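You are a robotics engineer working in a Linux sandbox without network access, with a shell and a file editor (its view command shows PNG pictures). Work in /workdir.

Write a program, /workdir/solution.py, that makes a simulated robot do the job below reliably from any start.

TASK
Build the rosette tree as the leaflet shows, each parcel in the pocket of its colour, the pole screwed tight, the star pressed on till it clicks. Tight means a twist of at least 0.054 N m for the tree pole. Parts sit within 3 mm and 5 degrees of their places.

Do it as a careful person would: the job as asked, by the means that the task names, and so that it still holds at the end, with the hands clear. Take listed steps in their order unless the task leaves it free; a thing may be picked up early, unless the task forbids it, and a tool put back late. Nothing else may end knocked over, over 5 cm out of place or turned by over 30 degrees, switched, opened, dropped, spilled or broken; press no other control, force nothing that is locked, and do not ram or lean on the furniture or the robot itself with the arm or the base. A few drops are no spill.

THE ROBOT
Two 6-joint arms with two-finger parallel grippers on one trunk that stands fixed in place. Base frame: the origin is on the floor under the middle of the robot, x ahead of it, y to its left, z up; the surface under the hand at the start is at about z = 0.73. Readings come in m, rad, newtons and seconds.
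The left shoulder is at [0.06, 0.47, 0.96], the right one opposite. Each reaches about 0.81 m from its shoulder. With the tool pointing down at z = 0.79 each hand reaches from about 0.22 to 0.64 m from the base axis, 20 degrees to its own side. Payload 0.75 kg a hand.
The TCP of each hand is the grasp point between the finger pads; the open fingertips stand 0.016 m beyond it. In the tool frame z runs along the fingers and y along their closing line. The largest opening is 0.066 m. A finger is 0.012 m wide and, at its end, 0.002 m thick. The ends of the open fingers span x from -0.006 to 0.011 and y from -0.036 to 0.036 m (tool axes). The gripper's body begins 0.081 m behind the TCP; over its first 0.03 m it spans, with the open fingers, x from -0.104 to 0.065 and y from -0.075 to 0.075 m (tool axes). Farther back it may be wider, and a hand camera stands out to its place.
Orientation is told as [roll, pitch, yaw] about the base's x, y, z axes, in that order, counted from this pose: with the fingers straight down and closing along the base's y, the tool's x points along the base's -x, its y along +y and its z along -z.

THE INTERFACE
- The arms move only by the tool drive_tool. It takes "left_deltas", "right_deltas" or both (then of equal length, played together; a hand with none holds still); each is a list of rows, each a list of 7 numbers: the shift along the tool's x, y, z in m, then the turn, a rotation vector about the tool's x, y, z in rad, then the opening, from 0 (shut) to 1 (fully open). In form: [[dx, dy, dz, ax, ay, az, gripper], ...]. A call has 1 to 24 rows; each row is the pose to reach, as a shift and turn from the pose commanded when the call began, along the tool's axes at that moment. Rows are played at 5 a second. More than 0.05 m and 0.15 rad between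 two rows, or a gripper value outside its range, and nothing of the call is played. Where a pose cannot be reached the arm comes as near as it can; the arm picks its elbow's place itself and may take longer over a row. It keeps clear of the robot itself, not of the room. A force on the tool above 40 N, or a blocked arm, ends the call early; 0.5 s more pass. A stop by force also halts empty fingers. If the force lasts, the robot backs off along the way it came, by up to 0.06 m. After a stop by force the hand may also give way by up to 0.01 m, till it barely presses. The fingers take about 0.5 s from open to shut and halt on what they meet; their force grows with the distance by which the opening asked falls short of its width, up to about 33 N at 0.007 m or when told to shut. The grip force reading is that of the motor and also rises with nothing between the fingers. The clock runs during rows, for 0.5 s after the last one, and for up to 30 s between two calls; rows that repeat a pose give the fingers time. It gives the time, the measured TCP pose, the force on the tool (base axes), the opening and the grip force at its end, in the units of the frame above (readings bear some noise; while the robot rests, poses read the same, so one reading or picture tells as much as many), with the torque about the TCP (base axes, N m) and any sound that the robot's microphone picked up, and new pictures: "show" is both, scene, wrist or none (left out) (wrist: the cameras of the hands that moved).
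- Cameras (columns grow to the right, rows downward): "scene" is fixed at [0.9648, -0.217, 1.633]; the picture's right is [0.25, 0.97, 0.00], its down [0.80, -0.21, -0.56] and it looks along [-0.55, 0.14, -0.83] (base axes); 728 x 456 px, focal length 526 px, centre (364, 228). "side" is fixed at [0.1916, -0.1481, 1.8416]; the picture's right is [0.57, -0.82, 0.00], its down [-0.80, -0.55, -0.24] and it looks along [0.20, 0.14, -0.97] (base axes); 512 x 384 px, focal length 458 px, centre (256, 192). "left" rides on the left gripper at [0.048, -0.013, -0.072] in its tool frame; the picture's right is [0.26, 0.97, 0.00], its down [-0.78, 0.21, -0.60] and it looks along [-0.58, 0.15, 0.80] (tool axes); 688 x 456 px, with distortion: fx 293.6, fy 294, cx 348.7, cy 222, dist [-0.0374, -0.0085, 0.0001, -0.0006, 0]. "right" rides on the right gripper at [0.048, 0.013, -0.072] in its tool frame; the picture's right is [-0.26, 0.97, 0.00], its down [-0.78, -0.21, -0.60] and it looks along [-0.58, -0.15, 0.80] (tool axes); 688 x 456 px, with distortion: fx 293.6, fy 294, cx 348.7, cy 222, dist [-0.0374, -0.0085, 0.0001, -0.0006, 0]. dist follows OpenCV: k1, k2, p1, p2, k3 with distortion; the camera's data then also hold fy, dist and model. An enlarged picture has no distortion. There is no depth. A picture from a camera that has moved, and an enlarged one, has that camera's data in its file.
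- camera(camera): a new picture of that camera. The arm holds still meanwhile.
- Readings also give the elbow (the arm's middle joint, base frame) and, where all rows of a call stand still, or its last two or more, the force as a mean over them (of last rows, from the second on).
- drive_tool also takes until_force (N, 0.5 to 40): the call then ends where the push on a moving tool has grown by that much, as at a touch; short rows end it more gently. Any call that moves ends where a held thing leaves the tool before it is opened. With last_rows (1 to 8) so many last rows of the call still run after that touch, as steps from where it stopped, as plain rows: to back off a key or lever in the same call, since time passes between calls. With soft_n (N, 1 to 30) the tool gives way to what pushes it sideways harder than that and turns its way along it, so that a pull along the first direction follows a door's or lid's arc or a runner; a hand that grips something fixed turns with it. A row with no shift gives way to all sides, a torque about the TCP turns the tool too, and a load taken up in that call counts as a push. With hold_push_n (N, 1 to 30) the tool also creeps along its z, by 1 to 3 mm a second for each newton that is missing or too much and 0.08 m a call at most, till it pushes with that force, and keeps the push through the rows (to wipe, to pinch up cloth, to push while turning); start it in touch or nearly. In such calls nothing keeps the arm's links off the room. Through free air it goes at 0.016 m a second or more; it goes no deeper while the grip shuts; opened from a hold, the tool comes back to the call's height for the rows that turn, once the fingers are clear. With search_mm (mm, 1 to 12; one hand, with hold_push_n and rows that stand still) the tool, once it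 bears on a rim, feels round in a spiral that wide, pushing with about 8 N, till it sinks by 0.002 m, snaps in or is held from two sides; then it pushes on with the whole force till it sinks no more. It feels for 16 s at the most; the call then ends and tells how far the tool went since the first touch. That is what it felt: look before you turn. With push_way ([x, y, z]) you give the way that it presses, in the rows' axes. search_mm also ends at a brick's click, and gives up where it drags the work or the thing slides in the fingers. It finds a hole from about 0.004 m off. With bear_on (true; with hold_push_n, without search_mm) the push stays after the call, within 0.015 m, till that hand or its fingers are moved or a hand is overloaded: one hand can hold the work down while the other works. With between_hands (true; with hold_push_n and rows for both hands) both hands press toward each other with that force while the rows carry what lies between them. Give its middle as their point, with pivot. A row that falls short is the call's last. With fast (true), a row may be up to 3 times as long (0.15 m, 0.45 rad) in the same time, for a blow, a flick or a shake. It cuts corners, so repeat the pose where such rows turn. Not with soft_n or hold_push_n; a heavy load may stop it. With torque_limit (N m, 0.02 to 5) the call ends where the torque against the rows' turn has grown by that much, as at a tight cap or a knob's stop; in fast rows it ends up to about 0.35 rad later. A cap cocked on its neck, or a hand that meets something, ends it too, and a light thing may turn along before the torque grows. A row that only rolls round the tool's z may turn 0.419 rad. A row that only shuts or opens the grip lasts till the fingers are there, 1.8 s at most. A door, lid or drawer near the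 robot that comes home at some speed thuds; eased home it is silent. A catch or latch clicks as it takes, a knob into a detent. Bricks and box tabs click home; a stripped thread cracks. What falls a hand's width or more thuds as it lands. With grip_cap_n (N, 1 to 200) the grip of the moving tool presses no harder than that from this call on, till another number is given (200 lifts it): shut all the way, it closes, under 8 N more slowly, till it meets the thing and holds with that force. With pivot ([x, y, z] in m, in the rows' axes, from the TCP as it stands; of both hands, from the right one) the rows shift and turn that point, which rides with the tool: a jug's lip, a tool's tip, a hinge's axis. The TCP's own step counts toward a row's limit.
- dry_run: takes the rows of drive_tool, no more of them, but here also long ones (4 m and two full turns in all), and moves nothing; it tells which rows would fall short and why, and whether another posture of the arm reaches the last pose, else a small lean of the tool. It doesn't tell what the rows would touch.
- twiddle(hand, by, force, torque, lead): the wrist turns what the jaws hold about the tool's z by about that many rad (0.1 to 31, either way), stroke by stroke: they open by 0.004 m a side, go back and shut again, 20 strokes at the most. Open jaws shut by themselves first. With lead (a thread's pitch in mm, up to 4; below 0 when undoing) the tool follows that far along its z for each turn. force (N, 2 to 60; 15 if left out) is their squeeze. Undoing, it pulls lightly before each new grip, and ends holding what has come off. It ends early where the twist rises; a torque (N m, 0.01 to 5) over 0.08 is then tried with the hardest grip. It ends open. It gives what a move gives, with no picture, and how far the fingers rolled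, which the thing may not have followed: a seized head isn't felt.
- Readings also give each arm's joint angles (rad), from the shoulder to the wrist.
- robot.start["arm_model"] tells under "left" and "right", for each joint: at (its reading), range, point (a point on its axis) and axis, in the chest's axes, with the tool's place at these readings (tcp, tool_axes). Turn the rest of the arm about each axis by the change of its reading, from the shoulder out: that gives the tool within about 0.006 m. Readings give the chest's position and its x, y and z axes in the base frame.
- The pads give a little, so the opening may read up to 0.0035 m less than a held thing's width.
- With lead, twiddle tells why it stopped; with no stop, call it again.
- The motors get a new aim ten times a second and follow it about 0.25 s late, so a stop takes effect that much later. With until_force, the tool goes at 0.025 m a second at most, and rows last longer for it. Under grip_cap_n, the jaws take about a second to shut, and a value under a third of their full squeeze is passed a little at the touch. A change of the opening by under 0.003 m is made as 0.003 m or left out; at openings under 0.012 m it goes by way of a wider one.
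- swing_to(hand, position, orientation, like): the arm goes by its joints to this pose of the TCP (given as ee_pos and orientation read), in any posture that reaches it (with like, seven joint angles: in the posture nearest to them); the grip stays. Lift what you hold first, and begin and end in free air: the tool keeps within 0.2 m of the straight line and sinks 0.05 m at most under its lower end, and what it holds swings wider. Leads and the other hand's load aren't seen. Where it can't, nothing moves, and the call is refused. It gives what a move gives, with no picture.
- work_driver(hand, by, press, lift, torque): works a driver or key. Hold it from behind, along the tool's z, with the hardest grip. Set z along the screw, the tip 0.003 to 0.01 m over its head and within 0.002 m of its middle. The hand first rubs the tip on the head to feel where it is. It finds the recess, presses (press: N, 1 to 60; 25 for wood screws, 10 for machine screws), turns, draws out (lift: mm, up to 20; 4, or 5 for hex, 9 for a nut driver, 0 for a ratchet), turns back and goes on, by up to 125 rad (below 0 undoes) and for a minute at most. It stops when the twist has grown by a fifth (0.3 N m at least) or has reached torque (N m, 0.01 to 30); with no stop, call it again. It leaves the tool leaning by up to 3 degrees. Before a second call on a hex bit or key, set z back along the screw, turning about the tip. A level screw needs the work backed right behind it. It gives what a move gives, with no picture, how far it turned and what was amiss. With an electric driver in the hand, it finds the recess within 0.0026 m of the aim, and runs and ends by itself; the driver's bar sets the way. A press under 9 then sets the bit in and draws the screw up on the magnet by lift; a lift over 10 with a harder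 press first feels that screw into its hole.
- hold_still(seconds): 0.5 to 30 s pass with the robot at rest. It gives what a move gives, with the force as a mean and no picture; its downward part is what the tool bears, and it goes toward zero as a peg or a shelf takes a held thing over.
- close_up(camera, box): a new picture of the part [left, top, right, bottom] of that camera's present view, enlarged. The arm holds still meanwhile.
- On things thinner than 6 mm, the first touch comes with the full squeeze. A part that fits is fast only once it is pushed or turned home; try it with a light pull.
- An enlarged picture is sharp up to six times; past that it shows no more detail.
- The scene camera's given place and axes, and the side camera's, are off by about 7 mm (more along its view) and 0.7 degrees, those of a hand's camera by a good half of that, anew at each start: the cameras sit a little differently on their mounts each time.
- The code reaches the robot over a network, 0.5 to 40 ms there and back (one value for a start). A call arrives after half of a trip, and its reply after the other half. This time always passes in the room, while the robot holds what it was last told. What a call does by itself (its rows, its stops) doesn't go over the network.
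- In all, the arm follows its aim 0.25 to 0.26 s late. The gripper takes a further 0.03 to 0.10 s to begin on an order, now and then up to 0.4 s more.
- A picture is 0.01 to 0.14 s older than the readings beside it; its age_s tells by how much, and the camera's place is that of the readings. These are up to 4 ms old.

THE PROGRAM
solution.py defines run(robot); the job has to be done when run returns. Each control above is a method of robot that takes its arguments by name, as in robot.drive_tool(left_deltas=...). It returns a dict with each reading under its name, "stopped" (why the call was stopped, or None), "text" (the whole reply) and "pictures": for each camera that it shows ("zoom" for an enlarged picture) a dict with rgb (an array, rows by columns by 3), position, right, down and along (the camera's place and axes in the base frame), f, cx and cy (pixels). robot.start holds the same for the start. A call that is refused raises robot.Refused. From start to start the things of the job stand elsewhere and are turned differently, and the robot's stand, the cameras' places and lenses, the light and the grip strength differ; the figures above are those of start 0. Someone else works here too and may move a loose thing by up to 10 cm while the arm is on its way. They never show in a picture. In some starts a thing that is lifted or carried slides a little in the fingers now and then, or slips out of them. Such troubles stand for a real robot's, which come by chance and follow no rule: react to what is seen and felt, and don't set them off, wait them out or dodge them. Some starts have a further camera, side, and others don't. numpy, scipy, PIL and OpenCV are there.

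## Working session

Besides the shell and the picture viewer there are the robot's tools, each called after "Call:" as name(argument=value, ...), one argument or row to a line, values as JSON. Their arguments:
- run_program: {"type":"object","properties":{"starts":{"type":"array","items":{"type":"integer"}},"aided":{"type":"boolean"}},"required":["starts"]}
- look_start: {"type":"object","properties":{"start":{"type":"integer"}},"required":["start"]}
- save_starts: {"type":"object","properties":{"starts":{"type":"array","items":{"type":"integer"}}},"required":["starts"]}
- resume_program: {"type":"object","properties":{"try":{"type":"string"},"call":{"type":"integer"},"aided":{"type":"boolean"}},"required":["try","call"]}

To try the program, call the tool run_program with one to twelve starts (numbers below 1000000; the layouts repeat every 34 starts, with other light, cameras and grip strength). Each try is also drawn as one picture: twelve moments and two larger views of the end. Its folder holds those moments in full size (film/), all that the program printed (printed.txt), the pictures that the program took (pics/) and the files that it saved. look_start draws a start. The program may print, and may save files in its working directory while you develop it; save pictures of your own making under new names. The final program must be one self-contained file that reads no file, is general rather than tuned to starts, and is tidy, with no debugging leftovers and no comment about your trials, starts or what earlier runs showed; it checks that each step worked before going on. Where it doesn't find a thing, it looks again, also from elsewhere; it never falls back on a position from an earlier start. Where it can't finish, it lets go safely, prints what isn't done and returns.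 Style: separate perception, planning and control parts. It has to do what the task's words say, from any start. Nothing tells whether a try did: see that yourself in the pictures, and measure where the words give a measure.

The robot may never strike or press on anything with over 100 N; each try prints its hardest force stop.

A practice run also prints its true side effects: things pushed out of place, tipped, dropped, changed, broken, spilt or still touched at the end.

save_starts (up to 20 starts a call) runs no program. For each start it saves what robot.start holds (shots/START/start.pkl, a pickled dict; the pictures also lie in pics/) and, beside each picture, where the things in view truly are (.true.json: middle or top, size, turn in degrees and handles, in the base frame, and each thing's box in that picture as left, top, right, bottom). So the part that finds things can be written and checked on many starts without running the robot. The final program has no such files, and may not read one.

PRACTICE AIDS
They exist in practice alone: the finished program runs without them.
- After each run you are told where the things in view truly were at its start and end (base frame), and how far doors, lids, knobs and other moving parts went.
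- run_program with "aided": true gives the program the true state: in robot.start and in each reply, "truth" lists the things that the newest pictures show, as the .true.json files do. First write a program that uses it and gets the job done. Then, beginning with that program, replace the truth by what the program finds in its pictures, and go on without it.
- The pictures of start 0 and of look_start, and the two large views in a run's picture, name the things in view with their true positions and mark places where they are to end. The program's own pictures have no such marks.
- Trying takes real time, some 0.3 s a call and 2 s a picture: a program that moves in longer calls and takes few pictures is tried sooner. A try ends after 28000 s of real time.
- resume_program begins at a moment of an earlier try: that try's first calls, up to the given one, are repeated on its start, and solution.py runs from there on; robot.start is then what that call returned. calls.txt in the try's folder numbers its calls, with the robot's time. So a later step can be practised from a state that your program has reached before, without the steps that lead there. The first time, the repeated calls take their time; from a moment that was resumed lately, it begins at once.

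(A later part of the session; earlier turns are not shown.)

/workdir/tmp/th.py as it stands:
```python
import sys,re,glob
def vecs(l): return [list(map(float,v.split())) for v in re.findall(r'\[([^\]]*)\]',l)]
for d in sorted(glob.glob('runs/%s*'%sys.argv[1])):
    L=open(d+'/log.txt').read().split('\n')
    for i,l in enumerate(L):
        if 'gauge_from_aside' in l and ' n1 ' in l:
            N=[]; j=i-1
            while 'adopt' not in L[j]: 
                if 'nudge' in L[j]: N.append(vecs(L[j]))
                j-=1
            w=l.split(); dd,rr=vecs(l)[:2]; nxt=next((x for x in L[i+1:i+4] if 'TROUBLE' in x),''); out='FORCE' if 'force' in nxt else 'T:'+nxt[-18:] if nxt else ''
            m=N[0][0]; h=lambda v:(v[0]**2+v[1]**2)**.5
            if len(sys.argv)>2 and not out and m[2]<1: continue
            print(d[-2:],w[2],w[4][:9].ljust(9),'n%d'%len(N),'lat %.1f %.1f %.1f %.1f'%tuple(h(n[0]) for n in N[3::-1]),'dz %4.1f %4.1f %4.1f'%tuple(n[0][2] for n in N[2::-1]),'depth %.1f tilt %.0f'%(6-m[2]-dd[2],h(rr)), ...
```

```bash
cd /workdir && cat src/42_parts.py src/55_choose.py
```

```text
# =============================================================================================
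# The parts and where they are believed to be
# =============================================================================================

def block(half_x, half_y, low, high, corner=0):
    """A box with rounded upright edges, from millimetres: its middle, half sizes and corner radius."""
    return Pose(None, [0, 0, (low + high) / 2000]), np.array([half_x, half_y, (high - low) / 2]) / 1000, corner / 1000


def drum(radius, low, high):
    return block(radius, radius, low, high, radius)


def turned_rests(rotation, height, period):
    return [(rot_z(a) @ rotation, height) for a in np.arange(0, period - 0.01, np.pi / 12)]


class Grasp:
    """The tool's pose in a part's frame, with a point between the pads on the part's axis.

    Lengths are given in millimetres. The closing fingers turn a `skew` away, which leaves the grasp
    `firm`. A grasp that is not `exact` only serves to shift a part.
    """

    def __init__(self, cost, width, lean, pad, height, turn=Pose(), skew=0, exact=True):
        R = tool_axes(0, lean)
        self.pose = Pose(rot_z(skew)) @ turn @ Pose(R, (UP * height - R @ [pad[0], 1, pad[1]]) / 1000)
        self.cost, self.width, self.lean = cost + 5 * abs(skew), width * (1 + 0.7 * abs(skew)) / 1000, lean
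        self.firm = Grasp(cost, width, lean, pad, height) if skew else self
        self.exact = exact and not skew


LEAN_COSTS = {0.92: 0, 0.78: 0, 0.65: 0.3, 1.05: 0.5, 1.25: 1, 1.5: 1, 0.5: 0.5, 0.3: 0.5, 0.1: 0.7,
              -0.15: 1, -0.45: 2, -0.7: 3, -0.85: 3}


def tip_grasps(depth):
    return [Grasp(cost, 22, lean, (3.5 + 3 * math.sin(lean), 12.3), -depth) for lean, cost in LEAN_COSTS.items()]


class Part:
    """A loose part, with the pose in which it is believed to be and how far that may be off.

    middle:   the point on its axis that is seen as its middle from above
    rests:    its usual ways to lie on a level surface, each a rotation and the height of the middle
    falls:    its further ways to lie after a fall
    wobble:   how far it may tilt from those
    turns:    in how many ways round its axis it looks the same
    blocks:   the room that it takes
    height:   by how much it makes the tree grow
    tip:      the point that meets its seat, or the pole, first
    squeeze:  the grip that it bears, in newtons
    sight:    the radius round the fingertips that a close picture of it takes in
    gripped:  its shape between the fingers, as that hand's camera can measure it
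    shown:    the same for the other hand's camera
    shows_tilt: whether the holding hand's camera can tell how it has tipped between the fingers
    sure:     the share of its outline that a close picture has to show
    tippings: the angles by which it may have tipped over its foot's edge
    """

    wobble, turns, size, sight, shows_tilt, sure, falls, tippings = 0.004, 24, "", 0.02, True, 0.52, [], [0.3]

    def __init__(self, colour):
        self.colour, self.name = colour, f"{self.size} {colour} {self.kind}".strip()
        self.gripped = self.shown = self.solid
        self.pose, self.spread, self.placed = None, None, False

    @property
    def centre(self):
        return self.pose.apply([0, 0, self.middle])

    @property
    def tip(self):
        return -self.height * UP

    def blocks_at(self, pose):
        return [(pose, shape) for shape in self.blocks]

    def alike(self, pose):
        return [pose @ Pose(rot_z(2 * np.pi * k / self.turns)) for k in range(self.turns)]

    def tipped(self, pose):
        return [pose @ Pose().turned(rot_exp(angle * np.cross(UP, way)), self.tip + self.radius * way)
                for angle in self.tippings for way in map(level, np.arange(8) * np.pi / 4)]


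class Parcel(Part):
    kind, solid, blocks, turns, sure = "parcel", PARCEL, [block(13, 13, -24, 0)], 4, 0.62
    radius, middle, height, squeeze, sight = 0.013, -0.012, 0.024, 8, 0.028
    rests, falls = turned_rests(np.eye(3), 0.012, np.pi / 2), turned_rests(rot_y(np.pi / 2), 0.013, 2 * np.pi)
    grasps = [Grasp(cost + more, 26, lean, (4, pad), -depth, skew=skew)
              for lean, cost in {0.35: 0, 0.6: 0.3, 0.1: 0.5, 0.8: 1, 0.95: 1.5, 1.2: 2, -0.25: 1.5, -0.55: 3}.items()
              for pad, depth, more in [(10, 6, 0), (10, 2, 1), (17, 9, 3)] for skew in (0, -0.15, 0.15, -0.3, 0.3, -0.5, 0.5)]
    grasps += [Grasp(7, 37, lean, (4, 10), -6, Pose(rot_z(np.pi / 4))) for lean in (0.35, 0.6, 0.7, 0.8, 0.95, 1.2)]


class Pole(Part):
    kind, solid, blocks, wobble, shows_tilt = "pole", POLE, [drum(5, -236.5, 0)], 0.04, False
    radius, middle, height, squeeze, sight = 0.005, -0.22, POLE_LENGTH, 15, 0.13
    rests, tip, tippings = [(np.eye(3), 0.017)], -(POLE_LENGTH + STUD_LENGTH) * UP, [0.04, 0.08]
    grasps = [Grasp(cost + more, 14, lean, (3.5, 6), -depth)
              for lean, cost in [(1.4, 0), (1.2, 1)] for depth, more in [(105, 0), (60, 1)]]


class Trunk(Part):
    kind, solid, blocks = "trunk", TRUNK, [drum(13, -50, 0)]
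    radius, middle, height, squeeze, sight = 0.013, -0.025, 0.05, 14, 0.045
    rests, falls = [(np.eye(3), 0.025)], turned_rests(rot_y(np.pi / 2), 0.013, 2 * np.pi)
    grasps = [Grasp(cost, 26, lean, (3.5, 8), -10) for lean, cost in LEAN_COSTS.items()]


class Bead(Part):
    kind, solid, blocks = "bead", BEAD, [drum(11, -10, 0)]
    radius, middle, height, squeeze = 0.010, -0.005, 0.01, 18
    rests, grasps = [(np.eye(3), 0.005)], tip_grasps(4.5)


class Rosette(Part):
    kind, middle, height, squeeze, sure, shows_tilt = "rosette", -0.017, 0.015, 1, 0.38, False
    grasps = tip_grasps(5.8)

    def __init__(self, rank):
        radius, foot = 68 - 7.2 * rank, 24 - 0.6 * rank
        self.size = ["giant", "huge", "large", "medium", "small", "little", "tiny"][rank]
        self.solid, self.blocks = rosette_solid(radius, foot), [drum(11, -15, 0), drum(radius, -foot, -11)]
        self.radius, self.rests = radius / 1000, [(np.eye(3), foot / 1000 + self.middle)]
        super().__init__(["green", "cream"][rank % 2])
        self.gripped, self.shown = rosette_solid(radius, foot, 0.9), rosette_solid(radius, foot, 0.9, "card")


class Star(Part):
    kind, solid, turns, wobble, tip = "star", STAR, 2, 0.1, np.zeros(3)
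    blocks = [drum(10, 0, 16), block(4, 15, 6, 28), block(4, 8, 28, 52)]
    radius, middle, height, squeeze, sight = 0.013, 0.008, 0.0135, 14, 0.042
    rests, falls = turned_rests(rot_y(np.pi / 2 + 0.14), 0.0108, 2 * np.pi), turned_rests(np.eye(3), 0.008, np.pi)
    grasps = [Grasp(cost + more + abs(spin), 29, lean, (3, 9), height,
                    Pose().turned(rot_exp([spin, 0, 0]), UP * 0.027), exact=not spin)
              for lean, cost in {1.4: 0, 1.57: 0.3, 1.15: 1, -1.4: 1, -1.57: 1.3, -1.15: 2}.items()
              for height, more in [(14, 0), (19, 0.5)] for spin in (0, 0.8 * np.pi, -0.8 * np.pi)]


class Scene:
    """The workplace: the mat's corners, the leaflet, base, cup and small posts, and the parts in order.

    `refuted` lists the places at which a close look did not find a part.
    """

    def __init__(self):
        self.mat = self.leaflet = self.base = self.cup = None
        self.posts, self.refuted, self.pole = [], [], Pole("wooden")
        self.parts = [Parcel(colour) for colour in ("blue", "red") * 2] + [self.pole, Trunk("brown")]
        for rank in range(7):
            self.parts += [Rosette(rank), Bead("red") if rank < 6 else Star("gold")]

    @property
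    def mat_top(self):
        return self.base.p[2] - BASE_HEIGHT

    def loose(self):
        return [part for part in self.parts if not part.placed]

    def due(self):
        """The loose parts that are like the one to be placed next."""
        wanted = self.parts[len(self.parts) - len(self.loose())]
        return [part for part in self.loose() if part.name == wanted.name]

    def move_base(self, pose):
        """Corrects the base's pose, and with it those of all that has been put on it."""
        for part in self.parts:
            if part.placed:
                part.pose = pose @ self.base.inverse() @ part.pose
        self.base = pose

    def beyond_mat(self, point):
        """How far a point lies outside the mat, and the way out across the nearest edge."""
        outside = np.r_[self.mat[0] - point[:2], point[:2] - self.mat[1]]
        return outside.max(), level([np.pi, -np.pi / 2, 0, np.pi / 2][outside.argmax()])

    def resting_poses(self, part, xy, rests):
        """The poses in which a part can rest at a place, flat or leaning on the mat's edge, with their spreads."""
        (beyond, out), step, slack = self.beyond_mat(xy), MAT - TABLE, 0.004
        floor = BASE_HEIGHT * (np.abs(self.base.inverse().apply([*xy, MAT])[:2]).max() < 0.06)
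        tilts = np.linspace(1.0, math.asin(min(0.8, step / (2 * part.radius))), 100)
        for rotation, height in rests:
            ways = [(floor, 0.0)] * int(beyond < slack) + [(-step, 0.0)] * int(beyond > part.radius - slack)
            overhangs = step / np.tan(tilts) - part.radius * np.cos(tilts) + height * np.sin(tilts)
            if -slack < beyond < overhangs[-1] + slack:
                leaning = np.interp(beyond + slack * np.array([-1, 0, 1]), np.maximum.accumulate(overhangs), tilts)
                ways += [(part.radius * math.sin(tilt) - step, tilt) for tilt in leaning]
            for foot, tilt in ways:
                R, wobble = rot_exp(np.cross(UP, out) * tilt) @ rotation, part.wobble + tilt ** 2 / 2
                yield (Pose(R, np.r_[xy, self.mat_top + foot + height * math.cos(tilt)] - R[:, 2] * part.middle),
                       [0.006, 0.006, 0.003, wobble, wobble, 0.3])

    def rival_poses(self, part):
        """Other poses, with their spreads, that a part may have about its believed place."""
        spread = np.maximum(part.spread, [0.003] * 3 + [0.06] * 3)
        rivals = [(pose, spread) for pose in [part.pose, *part.tipped(part.pose)]]
        rivals += self.resting_poses(part, part.centre[:2], part.rests + part.falls)
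        return [(pose.shifted(rise * UP), spread) for pose, spread in rivals for rise in (0, -0.005, 0.005)]

    def seat(self, part):
        """The pose in which a part that is due belongs. The far pockets are filled first, while the way is free."""
        if part.kind == "parcel":
            pockets = [self.base @ Pose(None, floor + UP * part.height) for colour, floor in POCKETS if colour == part.colour]
            filled = sum(other.placed for other in self.parts if other.name == part.name)
            return sorted(pockets, key=lambda pocket: -pocket.p[0])[filled]
        grown = sum(other.height for other in self.parts[self.parts.index(self.pole) + 1:] if other.placed)
        height = {"pole": POLE_LENGTH, "star": POLE_LENGTH - part.height}.get(part.kind, grown + part.height)
        return self.base @ Pose(None, UP * height)

    def screens(self):
        """The tall things that hide others."""
        return [(LEAFLET, self.leaflet)] + [(part.solid, part.pose) for part in self.parts if part.placed]

    def others(self, but):
        """All the parts that may hide one of them."""
        return [(part.solid, part.pose) for part in self.parts if part.pose and part is not but]

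    def ground(self):
        """The table, the mat and the deck on which the robot's arms stand, as blocks with their frames."""
        half = (self.mat[1] - self.mat[0]) * 500
        return [(Pose(None, [0.6, 0, self.mat_top + TABLE - MAT]), block(1000, 1500, -200, 0)),
                (Pose(None, np.r_[self.mat.mean(0), self.mat_top]), block(*half, -200, 0)),
                (Pose(None, [-0.11, 0, 0.845]), block(300, 1000, -300, 0))]

    def tree(self):
        """The base in its fence and what has been put on it."""
        return [(self.base, block(*size)) for size in [(60, 60, -30, 0), (70, 28, -30, -10), (28, 70, -30, -10)]] + [
            shape for part in self.parts if part.placed for shape in part.blocks_at(part.pose)]

    def things(self, but=None):
        """All else that stands on the table."""
        fixed = [(self.leaflet @ Pose(None, [0.05, 0, 0]), block(50, 218, 0, 335))]
        fixed += [(post, drum(4, -20, 0)) for post in self.posts] + [(self.cup, drum(15, -32, 0))] * bool(self.cup)
        return fixed + [shape for part in self.loose() if part.pose and part is not but for shape in part.blocks_at(part.pose)]
# =============================================================================================
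# Planning: which hand takes and puts a part, and how
# =============================================================================================

Run = collections.namedtuple("Run", "cost arm grasp opening poses joints")
Run.__doc__ = "A way for the tool through some poses that has been found reachable and free."
Errand = collections.namedtuple("Errand", "cost part take spot")
Errand.__doc__ = "A part to take, and the pose to put it down in, or None if it goes to its seat."

HOVER, BACK_OFF, WIDE_GAP, NARROW_GAP = 0.06, 0.055, 0.014, 0.008


def cheapest(options):
    return min(filter(None, options), key=lambda option: option.cost, default=None)


def backed_off(tool, distance=BACK_OFF):
    return tool.shifted(-distance * tool.R[:, 2])


def best_run(arm, grasp, candidates, near, apart, gap=WIDE_GAP):
    """The best of some lists of poses. The hand may graze the blocks `near`; those `apart` only at a high cost."""
    rated = [Run(posture_cost(arm.links, joints), arm, grasp, grasp.width + gap, poses, joints)
             for poses in candidates for joints in joint_runs(arm.links, poses)]
    figure, near, apart, best = Figure(arm, grasp.width + gap), Room(near), Room(apart), None
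    for run in sorted(rated, key=lambda run: run.cost):
        if run.cost >= min(20, best.cost if best else np.inf):
            break
        least = 0.02
        for balls in map(figure.at, run.joints[::-1]):
            least = min(least, apart.clearance(balls))
            if least < -0.006 or near.clearance(balls) < -0.0025:
                break
        else:
            closeness = ((0.02 - least) / 0.012) ** 4 + 4000 * max(0, 0.001 - least)
            best = cheapest([best, run._replace(cost=run.cost + closeness)])
    return best


class Planner:
    RELAY_COST, HARD = 4, 12

    def __init__(self, scene, arms):
        self.scene, self.arms = scene, arms

    def other(self, arm):
        return next(other for other in self.arms if other is not arm)

    def room(self, arm, more=()):
        """All that an arm has to keep clear of."""
        scene, other = self.scene, self.other(arm)
        load = other.part.blocks_at(other.pose @ other.hold) if other.part else []
        return Room([*scene.ground(), *scene.tree(), *scene.things(), *arm_blocks(other, other.q), *load, *more])

    def take(self, arm, part, grasp, lying):
        """The best way down to a part that lies, or is to lie, in some pose."""
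        scene, tools = self.scene, [pose @ grasp.pose for pose in part.alike(lying)]
        if part.kind == "pole":
            candidates = [[backed_off(tool), tool.shifted(UP * HOVER), tool] for tool in tools]
        else:
            candidates = [[tool.shifted(UP * HOVER * share) for share in (1, 0.35, 0)] for tool in tools]
        afloat = np.clip(Room(scene.ground()).distances(lying.apply(part.solid.quads.reshape(-1, 3))).min(), -0.01, 0.003)
        near = [(frame.shifted(afloat * UP), shape) for frame, shape in scene.ground()] + part.blocks_at(lying)
        apart = scene.tree() + scene.things(part)
        best = None
        for gap, cost in [(WIDE_GAP, grasp.cost), (NARROW_GAP, grasp.cost + 2)]:
            if not best or best.cost > cost + 3:
                run = best_run(arm, grasp, candidates, near, apart, gap)
                best = cheapest([best, run and run._replace(cost=run.cost + cost)])
        return best

    def put(self, arm, part, grasp, hold):
        """The best way to bring a part to its seat and to leave it; `hold` is its pose in the tool's frame."""
        scene, seat = self.scene, self.scene.seat(part)
        if part.kind == "pole":
            return self.stroke(arm, grasp, hold)
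        rise = 0.04 if part.kind == "parcel" else scene.pole.pose.p[2] - seat.p[2] + part.height + 0.025
        candidates = [[tool.shifted(seat.R[:, 2] * rise * share) for share in (1, 0.6, 0.3, 0)] + [backed_off(tool)]
                      for tool in (pose @ hold.inverse() for pose in part.alike(seat))]
        return best_run(arm, grasp, candidates, scene.ground() + scene.tree(), scene.things(part))

    def stroke(self, arm, grasp, hold):
        """The longest good clockwise turn of the hand round the standing pole."""
        scene, pole = self.scene, self.scene.pole
        tools = [pose @ hold.inverse() for pose in pole.alike(scene.seat(pole))][::-1] * 2
        for count in range(7, 2, -1):
            candidates = [[tools[k].shifted(UP * 0.04)] + tools[k:k + count] for k in range(pole.turns)]
            run = best_run(arm, grasp, candidates, scene.ground(), scene.tree() + scene.things(pole))
            if run and run.cost < 15 - 1.5 * count:
                return run._replace(cost=run.cost + 1.5 * (7 - count))

    def seating_costs(self, part):
        """What it costs to seat a part, for each arm and grasp with which that can be done."""
        return {(arm, grasp): run.cost for arm in self.arms for grasp in part.grasps
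                if grasp.exact and (run := self.put(arm, part, grasp, grasp.pose.inverse()))}

    def direct(self, part, lying, costs):
        """The best way to take a part so that it can go straight to its seat."""
        best = None
        for (arm, grasp), cost in sorted(costs.items(), key=lambda item: item[1] + item[0][1].cost):
            if not best or cost + grasp.cost < best.cost:
                take = self.take(arm, part, grasp, lying)
                best = cheapest([best, take and Errand(take.cost + cost, part, take, None)])
        return best

    def spots(self, part):
        """Poses in which a part can lie on free mat before the tree, those with most room first."""
        scene = self.scene
        low, high = scene.mat + np.array([[1], [-1]]) * (0.03 if part.kind == "rosette" else 0.05)
        grid = np.mgrid[low[0]:high[0]:0.015, low[1]:high[1]:0.015].reshape(2, -1).T
        grid = grid[(grid[:, 0] < scene.base.p[0]) & (np.linalg.norm(grid - scene.base.p[:2], axis=1) > 0.13)]
        points = np.c_[grid, np.full(len(grid), scene.mat_top + 0.004)]
        size = np.linalg.norm(part.solid.quads - [0, 0, part.middle], axis=2).max()
        spare = Room(scene.tree() + scene.things(part)).distances(points).min(0) - size
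        while spare.max(initial=0) > 0.004:
            point = points[np.minimum(spare, 0.04).argmax()]
            spare[np.linalg.norm(points - point, axis=1) < 0.04] = 0
            yield from (Pose(R, point + UP * (height - 0.004) - R[:, 2] * part.middle)
                        for R, height in part.rests[::4])

    def relay(self, part, costs, limit=np.inf):
        """The best way to shift a part to a spot from which it can be taken for its seat."""
        takes = [self.take(arm, part, grasp, part.pose) for arm in self.arms for grasp in part.grasps]
        takes, best = sorted(filter(None, takes), key=lambda run: run.cost)[:5], None
        for count, spot in enumerate(self.spots(part) if takes and costs else ()):
            if limit < self.RELAY_COST + takes[0].cost + min(costs.values()) + count / 8:
                break
            onward = self.direct(part, spot, costs)
            for take in takes if onward else ():
                cost = self.RELAY_COST + take.cost + onward.cost
                down = cost < limit and self.take(take.arm, part, take.grasp.firm, spot)
                if down and cost + down.cost - down.grasp.cost < limit:
                    limit = cost + down.cost - down.grasp.cost
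                    best = Errand(limit, part, take, spot)
        return best

    def errand(self, wanted):
        """The best errand that brings on a part like the wanted one, or None."""
        parts = [part for part in self.scene.loose() if part.name == wanted.name and part.pose]
        costs = self.seating_costs(wanted)
        best = cheapest(self.direct(part, part.pose, costs) for part in parts)
        for part in parts if wanted.kind != "pole" else ():
            if not best or best.cost > 2 * self.RELAY_COST:
                best = cheapest([best, self.relay(part, costs, best.cost if best else np.inf)])
        return best

    def clearing(self, wanted, limit):
        """An errand that shifts a part out of the wanted one's way, if the two together cost less than a limit."""
        others = [part for part in self.scene.loose() if part.pose and part is not wanted and part.kind != "pole"]
        for part in sorted(others, key=lambda part: np.linalg.norm(part.centre - wanted.centre))[:4]:
            pose, part.pose = part.pose, None
            freed, part.pose = self.errand(wanted), pose
            costs = {(arm, grasp): 0 for arm in self.arms for grasp in part.grasps if grasp.exact}
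            if freed and (errand := self.relay(part, costs, limit - freed.cost)):
                return errand

    def next_errand(self):
        """The best errand for the part that is due, or one that first makes room for it, or None."""
        due = [part for part in self.scene.due() if part.pose]
        errand = self.errand(self.scene.due()[0])
        if errand and errand.cost < self.HARD:
            return errand
        return next(filter(None, (self.clearing(part, errand.cost if errand else np.inf) for part in due)), errand)

    def rescue(self):
        """An errand that shifts a part now which the growing tree would put out of reach, or None."""
        loose = self.scene.loose()
        poses, hard = [part.pose for part in loose], []
        for wanted in loose:
            errand = self.errand(wanted)
            part = errand.part if errand else next(part for part in self.scene.loose() if part.name == wanted.name)
            if part.pose and part.kind != "pole" and (not errand or errand.cost > self.HARD):
                hard.append((part, self.seating_costs(part), errand.cost - self.RELAY_COST if errand else np.inf))
            part.pose, part.placed = self.scene.seat(part), True
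        for part, pose in zip(loose, poses):
            part.pose, part.placed = pose, False
        return next(filter(None, (self.relay(*case) for case in hard)), None)
```

```bash
cd /workdir && python3 tmp/th.py 043 | cut -c1-200; cat dev/harness.py
```

```text
t4 g65 brown_tru n10 lat 0.6 0.4 0.2 0.7 dz  0.2  0.1  0.8 depth 5.3 tilt 1 sup 0.96 T:t go onto the pole
t4 g70 brown_tru n10 lat 0.9 0.4 1.1 1.8 dz -0.6  1.0  3.6 depth 4.3 tilt 1 sup 0.96 
t4 g82 giant_gre n10 lat 0.4 0.4 0.5 0.3 dz  0.0  0.3  0.2 depth 8.2 tilt 2 sup 0.83 
t4 g90 red_bead  n10 lat 0.8 1.2 0.4 0.4 dz -0.4 -0.8 -0.7 depth 8.4 tilt 0 sup 0.89 
t4 g98 huge_crea n6 lat 0.2 1.3 0.1 0.6 dz -1.1  0.8  0.3 depth 8.4 tilt 2 sup 0.65 
t4 g106 red_bead  n6 lat 0.3 0.1 0.1 0.1 dz  0.1 -0.1 -1.4 depth 9.6 tilt 1 sup 0.96 
t4 g114 large_gre n7 lat 0.6 0.8 0.4 0.3 dz  0.2  0.8  0.6 depth 6.9 tilt 4 sup 0.67 
t4 g122 red_bead  n6 lat 0.6 0.4 0.5 0.1 dz -0.1 -0.4 -0.7 depth 10.1 tilt 1 sup 0.96 
t4 g130 medium_cr n6 lat 0.4 0.3 0.2 0.1 dz  0.6  0.7  0.9 depth 6.5 tilt 2 sup 0.80 
t4 g138 red_bead  n6 lat 0.6 0.1 0.3 0.1 dz  0.3  0.4  0.3 depth 6.8 tilt 0 sup 0.86 
t4 g146 small_gre n10 lat 1.0 0.4 0.9 1.2 dz -0.7  0.6  1.1 depth 6.4 tilt 9 sup 0.66 FORCE
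t4 g155 small_gre n9 lat 0.4 0.1 0.6 1.3 dz  2.0  4.4  6.0 depth 2.2 tilt 1 sup 0.51 T:t go onto the pole
t4 g172 small_gre n6 lat 0.4 0.9 0.7 0.5 dz -0.7 -0.3  1.4 depth 6.1 tilt 3 sup 0.70 FORCE
t4 g180 red_bead  n10 lat 0.6 0.1 0.7 0.9 dz -0.7 -0.4 -0.5 depth 8.0 tilt 0 sup 0.89 
t4 g188 little_cr n8 lat 0.4 1.3 1.3 2.0 dz  1.8  2.2  2.6 depth 4.8 tilt 11 sup 0.53 T:tipped in the hand
t4 g193 little_cr n6 lat 0.1 0.6 0.7 0.5 dz -0.5 -1.4 -0.7 depth 8.8 tilt 1 sup 0.66 
t4 g205 red_bead  n9 lat 0.4 0.7 0.6 0.8 dz -0.7  1.0  3.9 depth 2.5 tilt 1 sup 0.76 T:t go onto the pole
t4 g210 red_bead  n6 lat 0.5 0.2 0.4 0.6 dz  0.7  0.4  0.7 depth 7.6 tilt 1 sup 0.84 
t4 g218 tiny_gree n10 lat 0.6 0.4 0.7 1.0 dz -0.1  0.2  1.0 depth 7.7 tilt 0 sup 0.46 
t4 g226 gold_star n6 lat 0.2 0.4 0.2 0.4 dz  0.3  1.1  4.0 depth 3.7 tilt 1 sup 0.83 
t5 g81 brown_tru n8 lat 0.4 0.5 1.3 0.5 dz  1.3  1.2  1.3 depth 4.8 tilt 1 sup 0.94 
t5 g89 giant_gre n10 lat 0.7 0.8 0.3 0.4 dz -0.7  0.0  0.7 depth 6.6 tilt 0 sup 0.74 
t5 g97 red_bead  n10 lat 0.5 0.7 0.1 0.4 dz -1.2  0.7 -0.7 depth 8.9 tilt 1 sup 0.88 
t5 g105 huge_crea n10 lat 0.2 0.5 0.7 0.4 dz -1.5 -1.1 -1.4 depth 7.2 tilt 1 sup 0.54 
t5 g113 red_bead  n9 lat 0.4 1.1 0.4 0.6 dz -0.4 -0.6 -0.7 depth 9.6 tilt 0 sup 0.83 
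t5 g121 large_gre n6 lat 0.1 1.4 0.9 0.5 dz  1.4 -0.9 -1.1 depth 8.8 tilt 3 sup 0.56 
t5 g129 red_bead  n10 lat 2.1 1.1 0.6 0.9 dz  1.9  1.0  2.3 depth 3.8 tilt 1 sup 0.79 
t5 g137 medium_cr n9 lat 0.3 0.8 1.1 0.6 dz  1.7  1.4  1.5 depth 6.5 tilt 2 sup 0.54 
t5 g145 red_bead  n9 lat 0.5 0.7 0.7 0.5 dz -0.1 -2.9 -0.0 depth 8.9 tilt 0 sup 0.88 
t5 g153 small_gre n10 lat 0.6 0.3 0.2 0.8 dz -0.7 -1.7 -0.8 depth 9.2 tilt 11 sup 0.71 T:tipped in the hand
t5 g158 small_gre n9 lat 0.5 1.0 0.6 0.2 dz  0.0  0.1  0.4 depth 7.6 tilt 1 sup 0.69 
t5 g166 red_bead  n6 lat 0.4 0.7 1.6 0.6 dz  0.1  1.6  0.0 depth 8.0 tilt 1 sup 0.81 T:t go onto the pole
t5 g171 red_bead  n6 lat 0.4 0.1 0.0 0.1 dz -1.2 -0.5 -0.3 depth 8.1 tilt 1 sup 0.93 
t5 g179 little_cr n10 lat 0.8 0.4 0.6 0.1 dz -1.0  0.0  0.6 depth 5.0 tilt 5 sup 0.84 
t5 g187 red_bead  n10 lat 1.1 0.5 0.7 1.4 dz  2.4  2.7  4.3 depth 2.2 tilt 1 sup 0.92 T:t go onto the pole
t5 g192 red_bead  n10 lat 0.9 1.1 0.6 0.7 dz  4.2  0.8 -0.3 depth 8.7 tilt 3 sup 0.78 
t5 g200 tiny_gree n7 lat 0.5 0.8 0.3 0.4 dz -1.3  1.1 -0.0 depth 8.3 tilt 4 sup 0.89 
t5 g208 gold_star n6 lat 0.4 0.5 0.6 0.5 dz -3.7 -0.7  1.3 depth 2.6 tilt 1 sup 0.80 T:t go onto the pole
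t5 g213 gold_star n7 lat 0.3 0.4 0.5 0.7 dz -1.5  0.5  3.1 depth 3.4 tilt 4 sup 0.48 T:is not on the pole
t6 g64 brown_tru n10 lat 1.0 1.4 1.1 0.7 dz  0.5  1.3  2.1 depth 6.1 tilt 1 sup 0.91 
t6 g76 giant_gre n10 lat 0.7 1.3 1.3 2.4 dz -0.7  1.1  3.1 depth 4.2 tilt 1 sup 0.64 FORCE
t6 g105 giant_gre n10 lat 0.5 1.1 1.8 2.3 dz -0.4  2.6  2.8 depth 7.6 tilt 2 sup 0.69 FORCE
t7 g61 brown_tru n7 lat 0.2 0.5 0.8 1.7 dz -0.2  0.2  0.6 depth 8.6 tilt 0 sup 0.91 
t7 g73 giant_gre n10 lat 1.4 1.9 1.0 1.4 dz -0.0  1.9 -0.4 depth 6.5 tilt 11 sup 0.95 T:tipped in the hand
t7 g82 giant_gre n10 lat 0.6 0.8 0.4 0.5 dz  0.5  0.8  0.4 depth 11.2 tilt 3 sup 0.66 
t7 g90 red_bead  n8 lat 0.4 0.5 0.3 0.3 dz -1.2  0.6 -1.4 depth 9.7 tilt 0 sup 0.97 
t7 g98 huge_crea n10 lat 0.8 1.0 0.2 0.2 dz -0.2 -1.9  0.7 depth 7.0 tilt 0 sup 0.69 
t7 g106 red_bead  n10 lat 0.6 1.3 0.9 0.5 dz -1.6  0.1 -0.6 depth 6.6 tilt 1 sup 0.95 
t7 g114 large_gre n6 lat 0.2 0.9 0.6 1.2 dz -1.6 -1.0 -1.2 depth 9.8 tilt 1 sup 0.66 
t7 g122 red_bead  n6 lat 0.5 1.4 0.3 0.4 dz -2.3 -1.0 -3.8 depth 10.8 tilt 3 sup 0.84 
t7 g130 medium_cr n10 lat 0.3 0.4 0.6 0.6 dz  1.2  1.4  1.6 depth 7.1 tilt 1 sup 0.74 
t7 g138 red_bead  n10 lat 0.9 0.5 0.4 0.5 dz -0.8 -0.1 -0.0 depth 10.0 tilt 1 sup 0.92 
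t7 g146 small_gre n6 lat 0.1 0.2 0.5 0.4 dz -1.4 -1.5  0.3 depth 7.1 tilt 4 sup 0.59 
t7 g154 red_bead  n10 lat 0.5 1.5 0.9 0.7 dz  0.4  0.2  0.7 depth 5.7 tilt 0 sup 0.96 
t7 g162 little_cr n7 lat 0.5 1.1 0.6 0.3 dz -0.2 -0.7 -0.2 depth 8.9 tilt 7 sup 0.90 
t7 g171 red_bead  n7 lat 0.2 0.1 0.3 0.7 dz  0.4  1.3  1.7 depth 7.4 tilt 0 sup 0.97 
t7 g179 tiny_gree n10 lat 1.6 0.9 0.2 0.7 dz -0.6 -2.3 -1.1 depth 9.1 tilt 0 sup 0.43 
t7 g189 gold_star n7 lat 0.1 0.7 0.6 0.4 dz  0.9  0.7  0.8 depth 8.5 tilt 1 sup 0.82 
t9 g61 brown_tru n10 lat 1.4 0.5 0.4 0.9 dz -2.6 -1.1 -2.3 depth 11.8 tilt 1 sup 0.93 
t9 g69 giant_gre n10 lat 0.5 1.0 0.1 0.5 dz  0.6 -0.2  0.8 depth 6.8 tilt 4 sup 0.70 
t9 g77 red_bead  n9 lat 0.0 0.9 2.1 0.6 dz -4.0  5.4 -2.7 depth 10.9 tilt 1 sup 0.91 
t9 g85 huge_crea n6 lat 0.4 0.7 0.8 0.8 dz -0.7 -0.5 -0.2 depth 7.8 tilt 2 sup 0.68 
t9 g93 red_bead  n6 lat 0.4 0.8 0.3 0.8 dz -1.5  0.2 -2.1 depth 9.7 tilt 0 sup 0.79 
t9 g101 large_gre n6 lat 0.3 0.6 0.7 0.4 dz -0.7 -2.1 -1.5 depth 10.4 tilt 1 sup 0.70 
t9 g109 red_bead  n6 lat 0.5 0.9 0.7 0.4 dz -1.1  0.3 -1.3 depth 8.4 tilt 0 sup 0.68 
t9 g117 medium_cr n10 lat 1.0 0.6 0.4 0.8 dz  2.3  1.1  1.5 depth 5.8 tilt 3 sup 0.76 
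t9 g125 red_bead  n6 lat 0.4 0.3 0.5 0.8 dz -1.5 -1.9 -3.4 depth 13.1 tilt 0 sup 0.83 
t9 g135 small_gre n10 lat 0.7 1.2 1.1 0.9 dz  1.5  1.3 -0.8 depth 8.9 tilt 3 sup 0.74 
t9 g143 red_bead  n6 lat 0.4 1.7 1.6 1.3 dz  1.4  0.2  2.7 depth 5.5 tilt 3 sup 0.71 
t9 g151 little_cr n10 lat 0.6 1.1 1.1 1.1 dz  0.9  2.3 -0.1 depth 7.3 tilt 5 sup 0.50 
t9 g159 red_bead  n6 lat 0.3 0.3 0.6 0.6 dz  0.7 -1.1  0.8 depth 8.9 tilt 1 sup 0.78 
t9 g167 tiny_gree n9 lat 0.1 0.2 0.7 0.9 dz -0.3  0.6  1.1 depth 5.2 tilt 2 sup 0.72 
t9 g177 gold_star n10 lat 1.1 0.4 0.5 0.3 dz -0.1  2.1  0.9 depth 6.1 tilt 1 sup 0.74 
import types, traceback
SOL=types.ModuleType('sol'); sys.modules['sol']=SOL
for _n,_c in list(globals().items()):
    if isinstance(_c,type) and _c.__module__ in(__name__,'builtins','sol') and _n[0].isupper(): _c.__module__='sol'; setattr(SOL,_n,_c)
def _vget(s):
    d=dict(s.__dict__); d['rgb']=cv2.imencode('.jpg',s.rgb,[cv2.IMWRITE_JPEG_QUALITY,96,cv2.IMWRITE_JPEG_SAMPLING_FACTOR,cv2.IMWRITE_JPEG_SAMPLING_FACTOR_444])[1]; return d
def _vset(s,d): s.__dict__.update(d); s.rgb=cv2.imdecode(d['rgb'],1)
View.__getstate__=_vget; View.__setstate__=_vset
Arm.__getstate__=lambda s:{k:v for k,v in s.__dict__.items() if k not in('robot','reply')}
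MAXT=14; MAXTIME=7200
class DEV: depth=0; troubles=0; robot=None; builder=None; t0=time.time(); n0=0; k=0
def ncall(): return DEV.n0+(DEV.robot.n if DEV.robot else 0)
def log(*a):
    with open('log.txt','a') as o: print('#%d %.0fs'%(ncall(),time.time()-DEV.t0),*a,file=o)
def mm(v): return '['+' '.join('%.1f'%x for x in np.array(v)*1e3)+']'
def deg(v): return '['+' '.join('%.1f'%x for x in np.degrees(v))+']'
def solid_name(s):
    for n in 'POLE_HEEL BEAD TRUNK POLE POLE_TOP POLE_FOOT PARCEL BASE STAR CUP'.split():
        if globals()[n].quads.shape==s.quads.shape and np.allclose(globals()[n].quads,s.quads): return n
    return 'ROSETTE'
def watch_gauge(f):
    def g(solid,views,pose,*a,**k):
        DEV.depth+=1
        try: fit=f(solid,views,pose,*a,**k)
        finally: DEV.depth-=1
        if DEV.robot and not DEV.depth:
            if f.__name__=='gauge_lying': pose=solid.pose
            DEV.k+=1; who=sys._getframe(1).f_code.co_name; name=f'g{DEV.k} {who} {solid.name.replace(" ","_") if isinstance(solid,Part) else solid_name(solid)}'
            log('  ',name,'n%d sup %.2f'%(len(fit.views),fit.support),'d',mm(fit.pose.p-pose.p),deg(rot_log(fit.pose.R@pose.R.T)))
            with open('gauges.pkl','ab') as o: pickle.dump(dict(k=DEV.k,name=name,fit=fit,f=f.__name__,pose=pose,a=a if f.__name__!='gauge_lying' else a[:1],kw=k),o)
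        return fit
    return g
gauge,gauge_held,gauge_lying,gauge_shown,gauge_crosswise=map(watch_gauge,(gauge,gauge_held,gauge_lying,gauge_shown,gauge_crosswise))
def wrap_method(cls,name,before=None,after=None):
    f=getattr(cls,name)
    def g(s,*a,**k):
        if before: before(s,*a,**k)
        r=f(s,*a,**k)
        if after: after(s,r,*a,**k)
        return r
    setattr(cls,name,g)
def checkpoint(b,*a):
    pickle.dump((b,ncall(),DEV.k),open(f'state_{ncall()}.pkl','wb'))
def _errand(b,e):
    if time.time()-DEV.t0>MAXTIME: raise KeyboardInterrupt
    DEV.builder=b; checkpoint(b); r=e.take; log('ERRAND',e.part.name,r.arm.side,'lean',r.grasp.lean,'cost %.1f'%e.cost,'at',mm(e.part.centre),'spot '+mm(e.spot.p) if e.spot else '')
wrap_method(Builder,'run_errand',_errand)
def _deliver(b,arm): checkpoint(b); log('DELIVER',arm.part.name,b.attempts)
wrap_method(Builder,'deliver',_deliver)
wrap_method(Builder,'recover',lambda b:log('RECOVER'))
wrap_method(Arm,'nudge',None,lambda s,r,*a,**k:log('      nudge',mm(r),'F',s.force))
wrap_method(Arm,'grip',None,lambda s,r,o,*a,**k:o==0 and log('   grip',s.width,s.reply[s.side+'_grasp_force']))
wrap_method(Arm,'press',None,lambda s,r,rest,f:log('   press',f,mm(s.pose.p-s.links.forward(rest+s.offsets).p),s.force,s.sounds))
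wrap_method(Builder,'adopt',None,lambda s,r,*a:log('   adopt shift',mm(r)))
wrap_method(Builder,'check_hanging_pole',None,lambda s,r,*a:log('   FOOT',mm(r)))
wrap_method(Builder,'pole_gap',None,lambda s,r,*a:log('   GAP %.2f'%(r*1e3)))
def _finder(s,scene,views,*a):
    if DEV.robot: pickle.dump(views,open(f'survey_{ncall()}.pkl','wb'))
wrap_method(Finder,'__init__',_finder)
wrap_method(Finder,'find_parts',None,lambda s,r,*a:DEV.robot and log('SURVEY missing:',[p.name for p in s.scene.loose() if not p.pose]))
_ti=Trouble.__init__
def _trouble(s,*a):
    _ti(s,*a)
    if DEV.robot and isinstance(s,Resisted): log('resisted')
    elif DEV.robot:
        log('TROUBLE',*a); print('#%d'%ncall(),'T:',str(a[0])[:110]); DEV.troubles+=1
        if DEV.troubles>=MAXT and type(s).__name__!='Resisted': raise KeyboardInterrupt
Trouble.__init__=_trouble
RESUME=None
_run=run
def run(robot):
    DEV.robot=robot=Rec(robot)
    try:
        if RESUME:
            b,DEV.n0,DEV.k=pickle.load(open(RESUME,'rb')); robot.n0=DEV.n0
            for arm in b.arms.values():
                rested=arm.rested; arm.robot=robot; arm.note(robot.start) if arm.side+'_ee_pos' in robot.start else None; arm.rested=rested
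            b.scene.__dict__.setdefault('refuted',[])
            DEV.builder=b; t=b.build(); b.finish(); print('left',[p.name for p in b.scene.loose()],t)
        else: _run(robot)
    except (Exception,KeyboardInterrupt):
        if DEV.builder: checkpoint(DEV.builder)
        log(traceback.format_exc()); print('ABORT' if 'KeyboardInterrupt' in traceback.format_exc() else traceback.format_exc()[-700:])
    import resource; log('END rss',resource.getrusage(0).ru_maxrss//1024); print('calls',ncall(),'real %.0fs'%(time.time()-DEV.t0))
```

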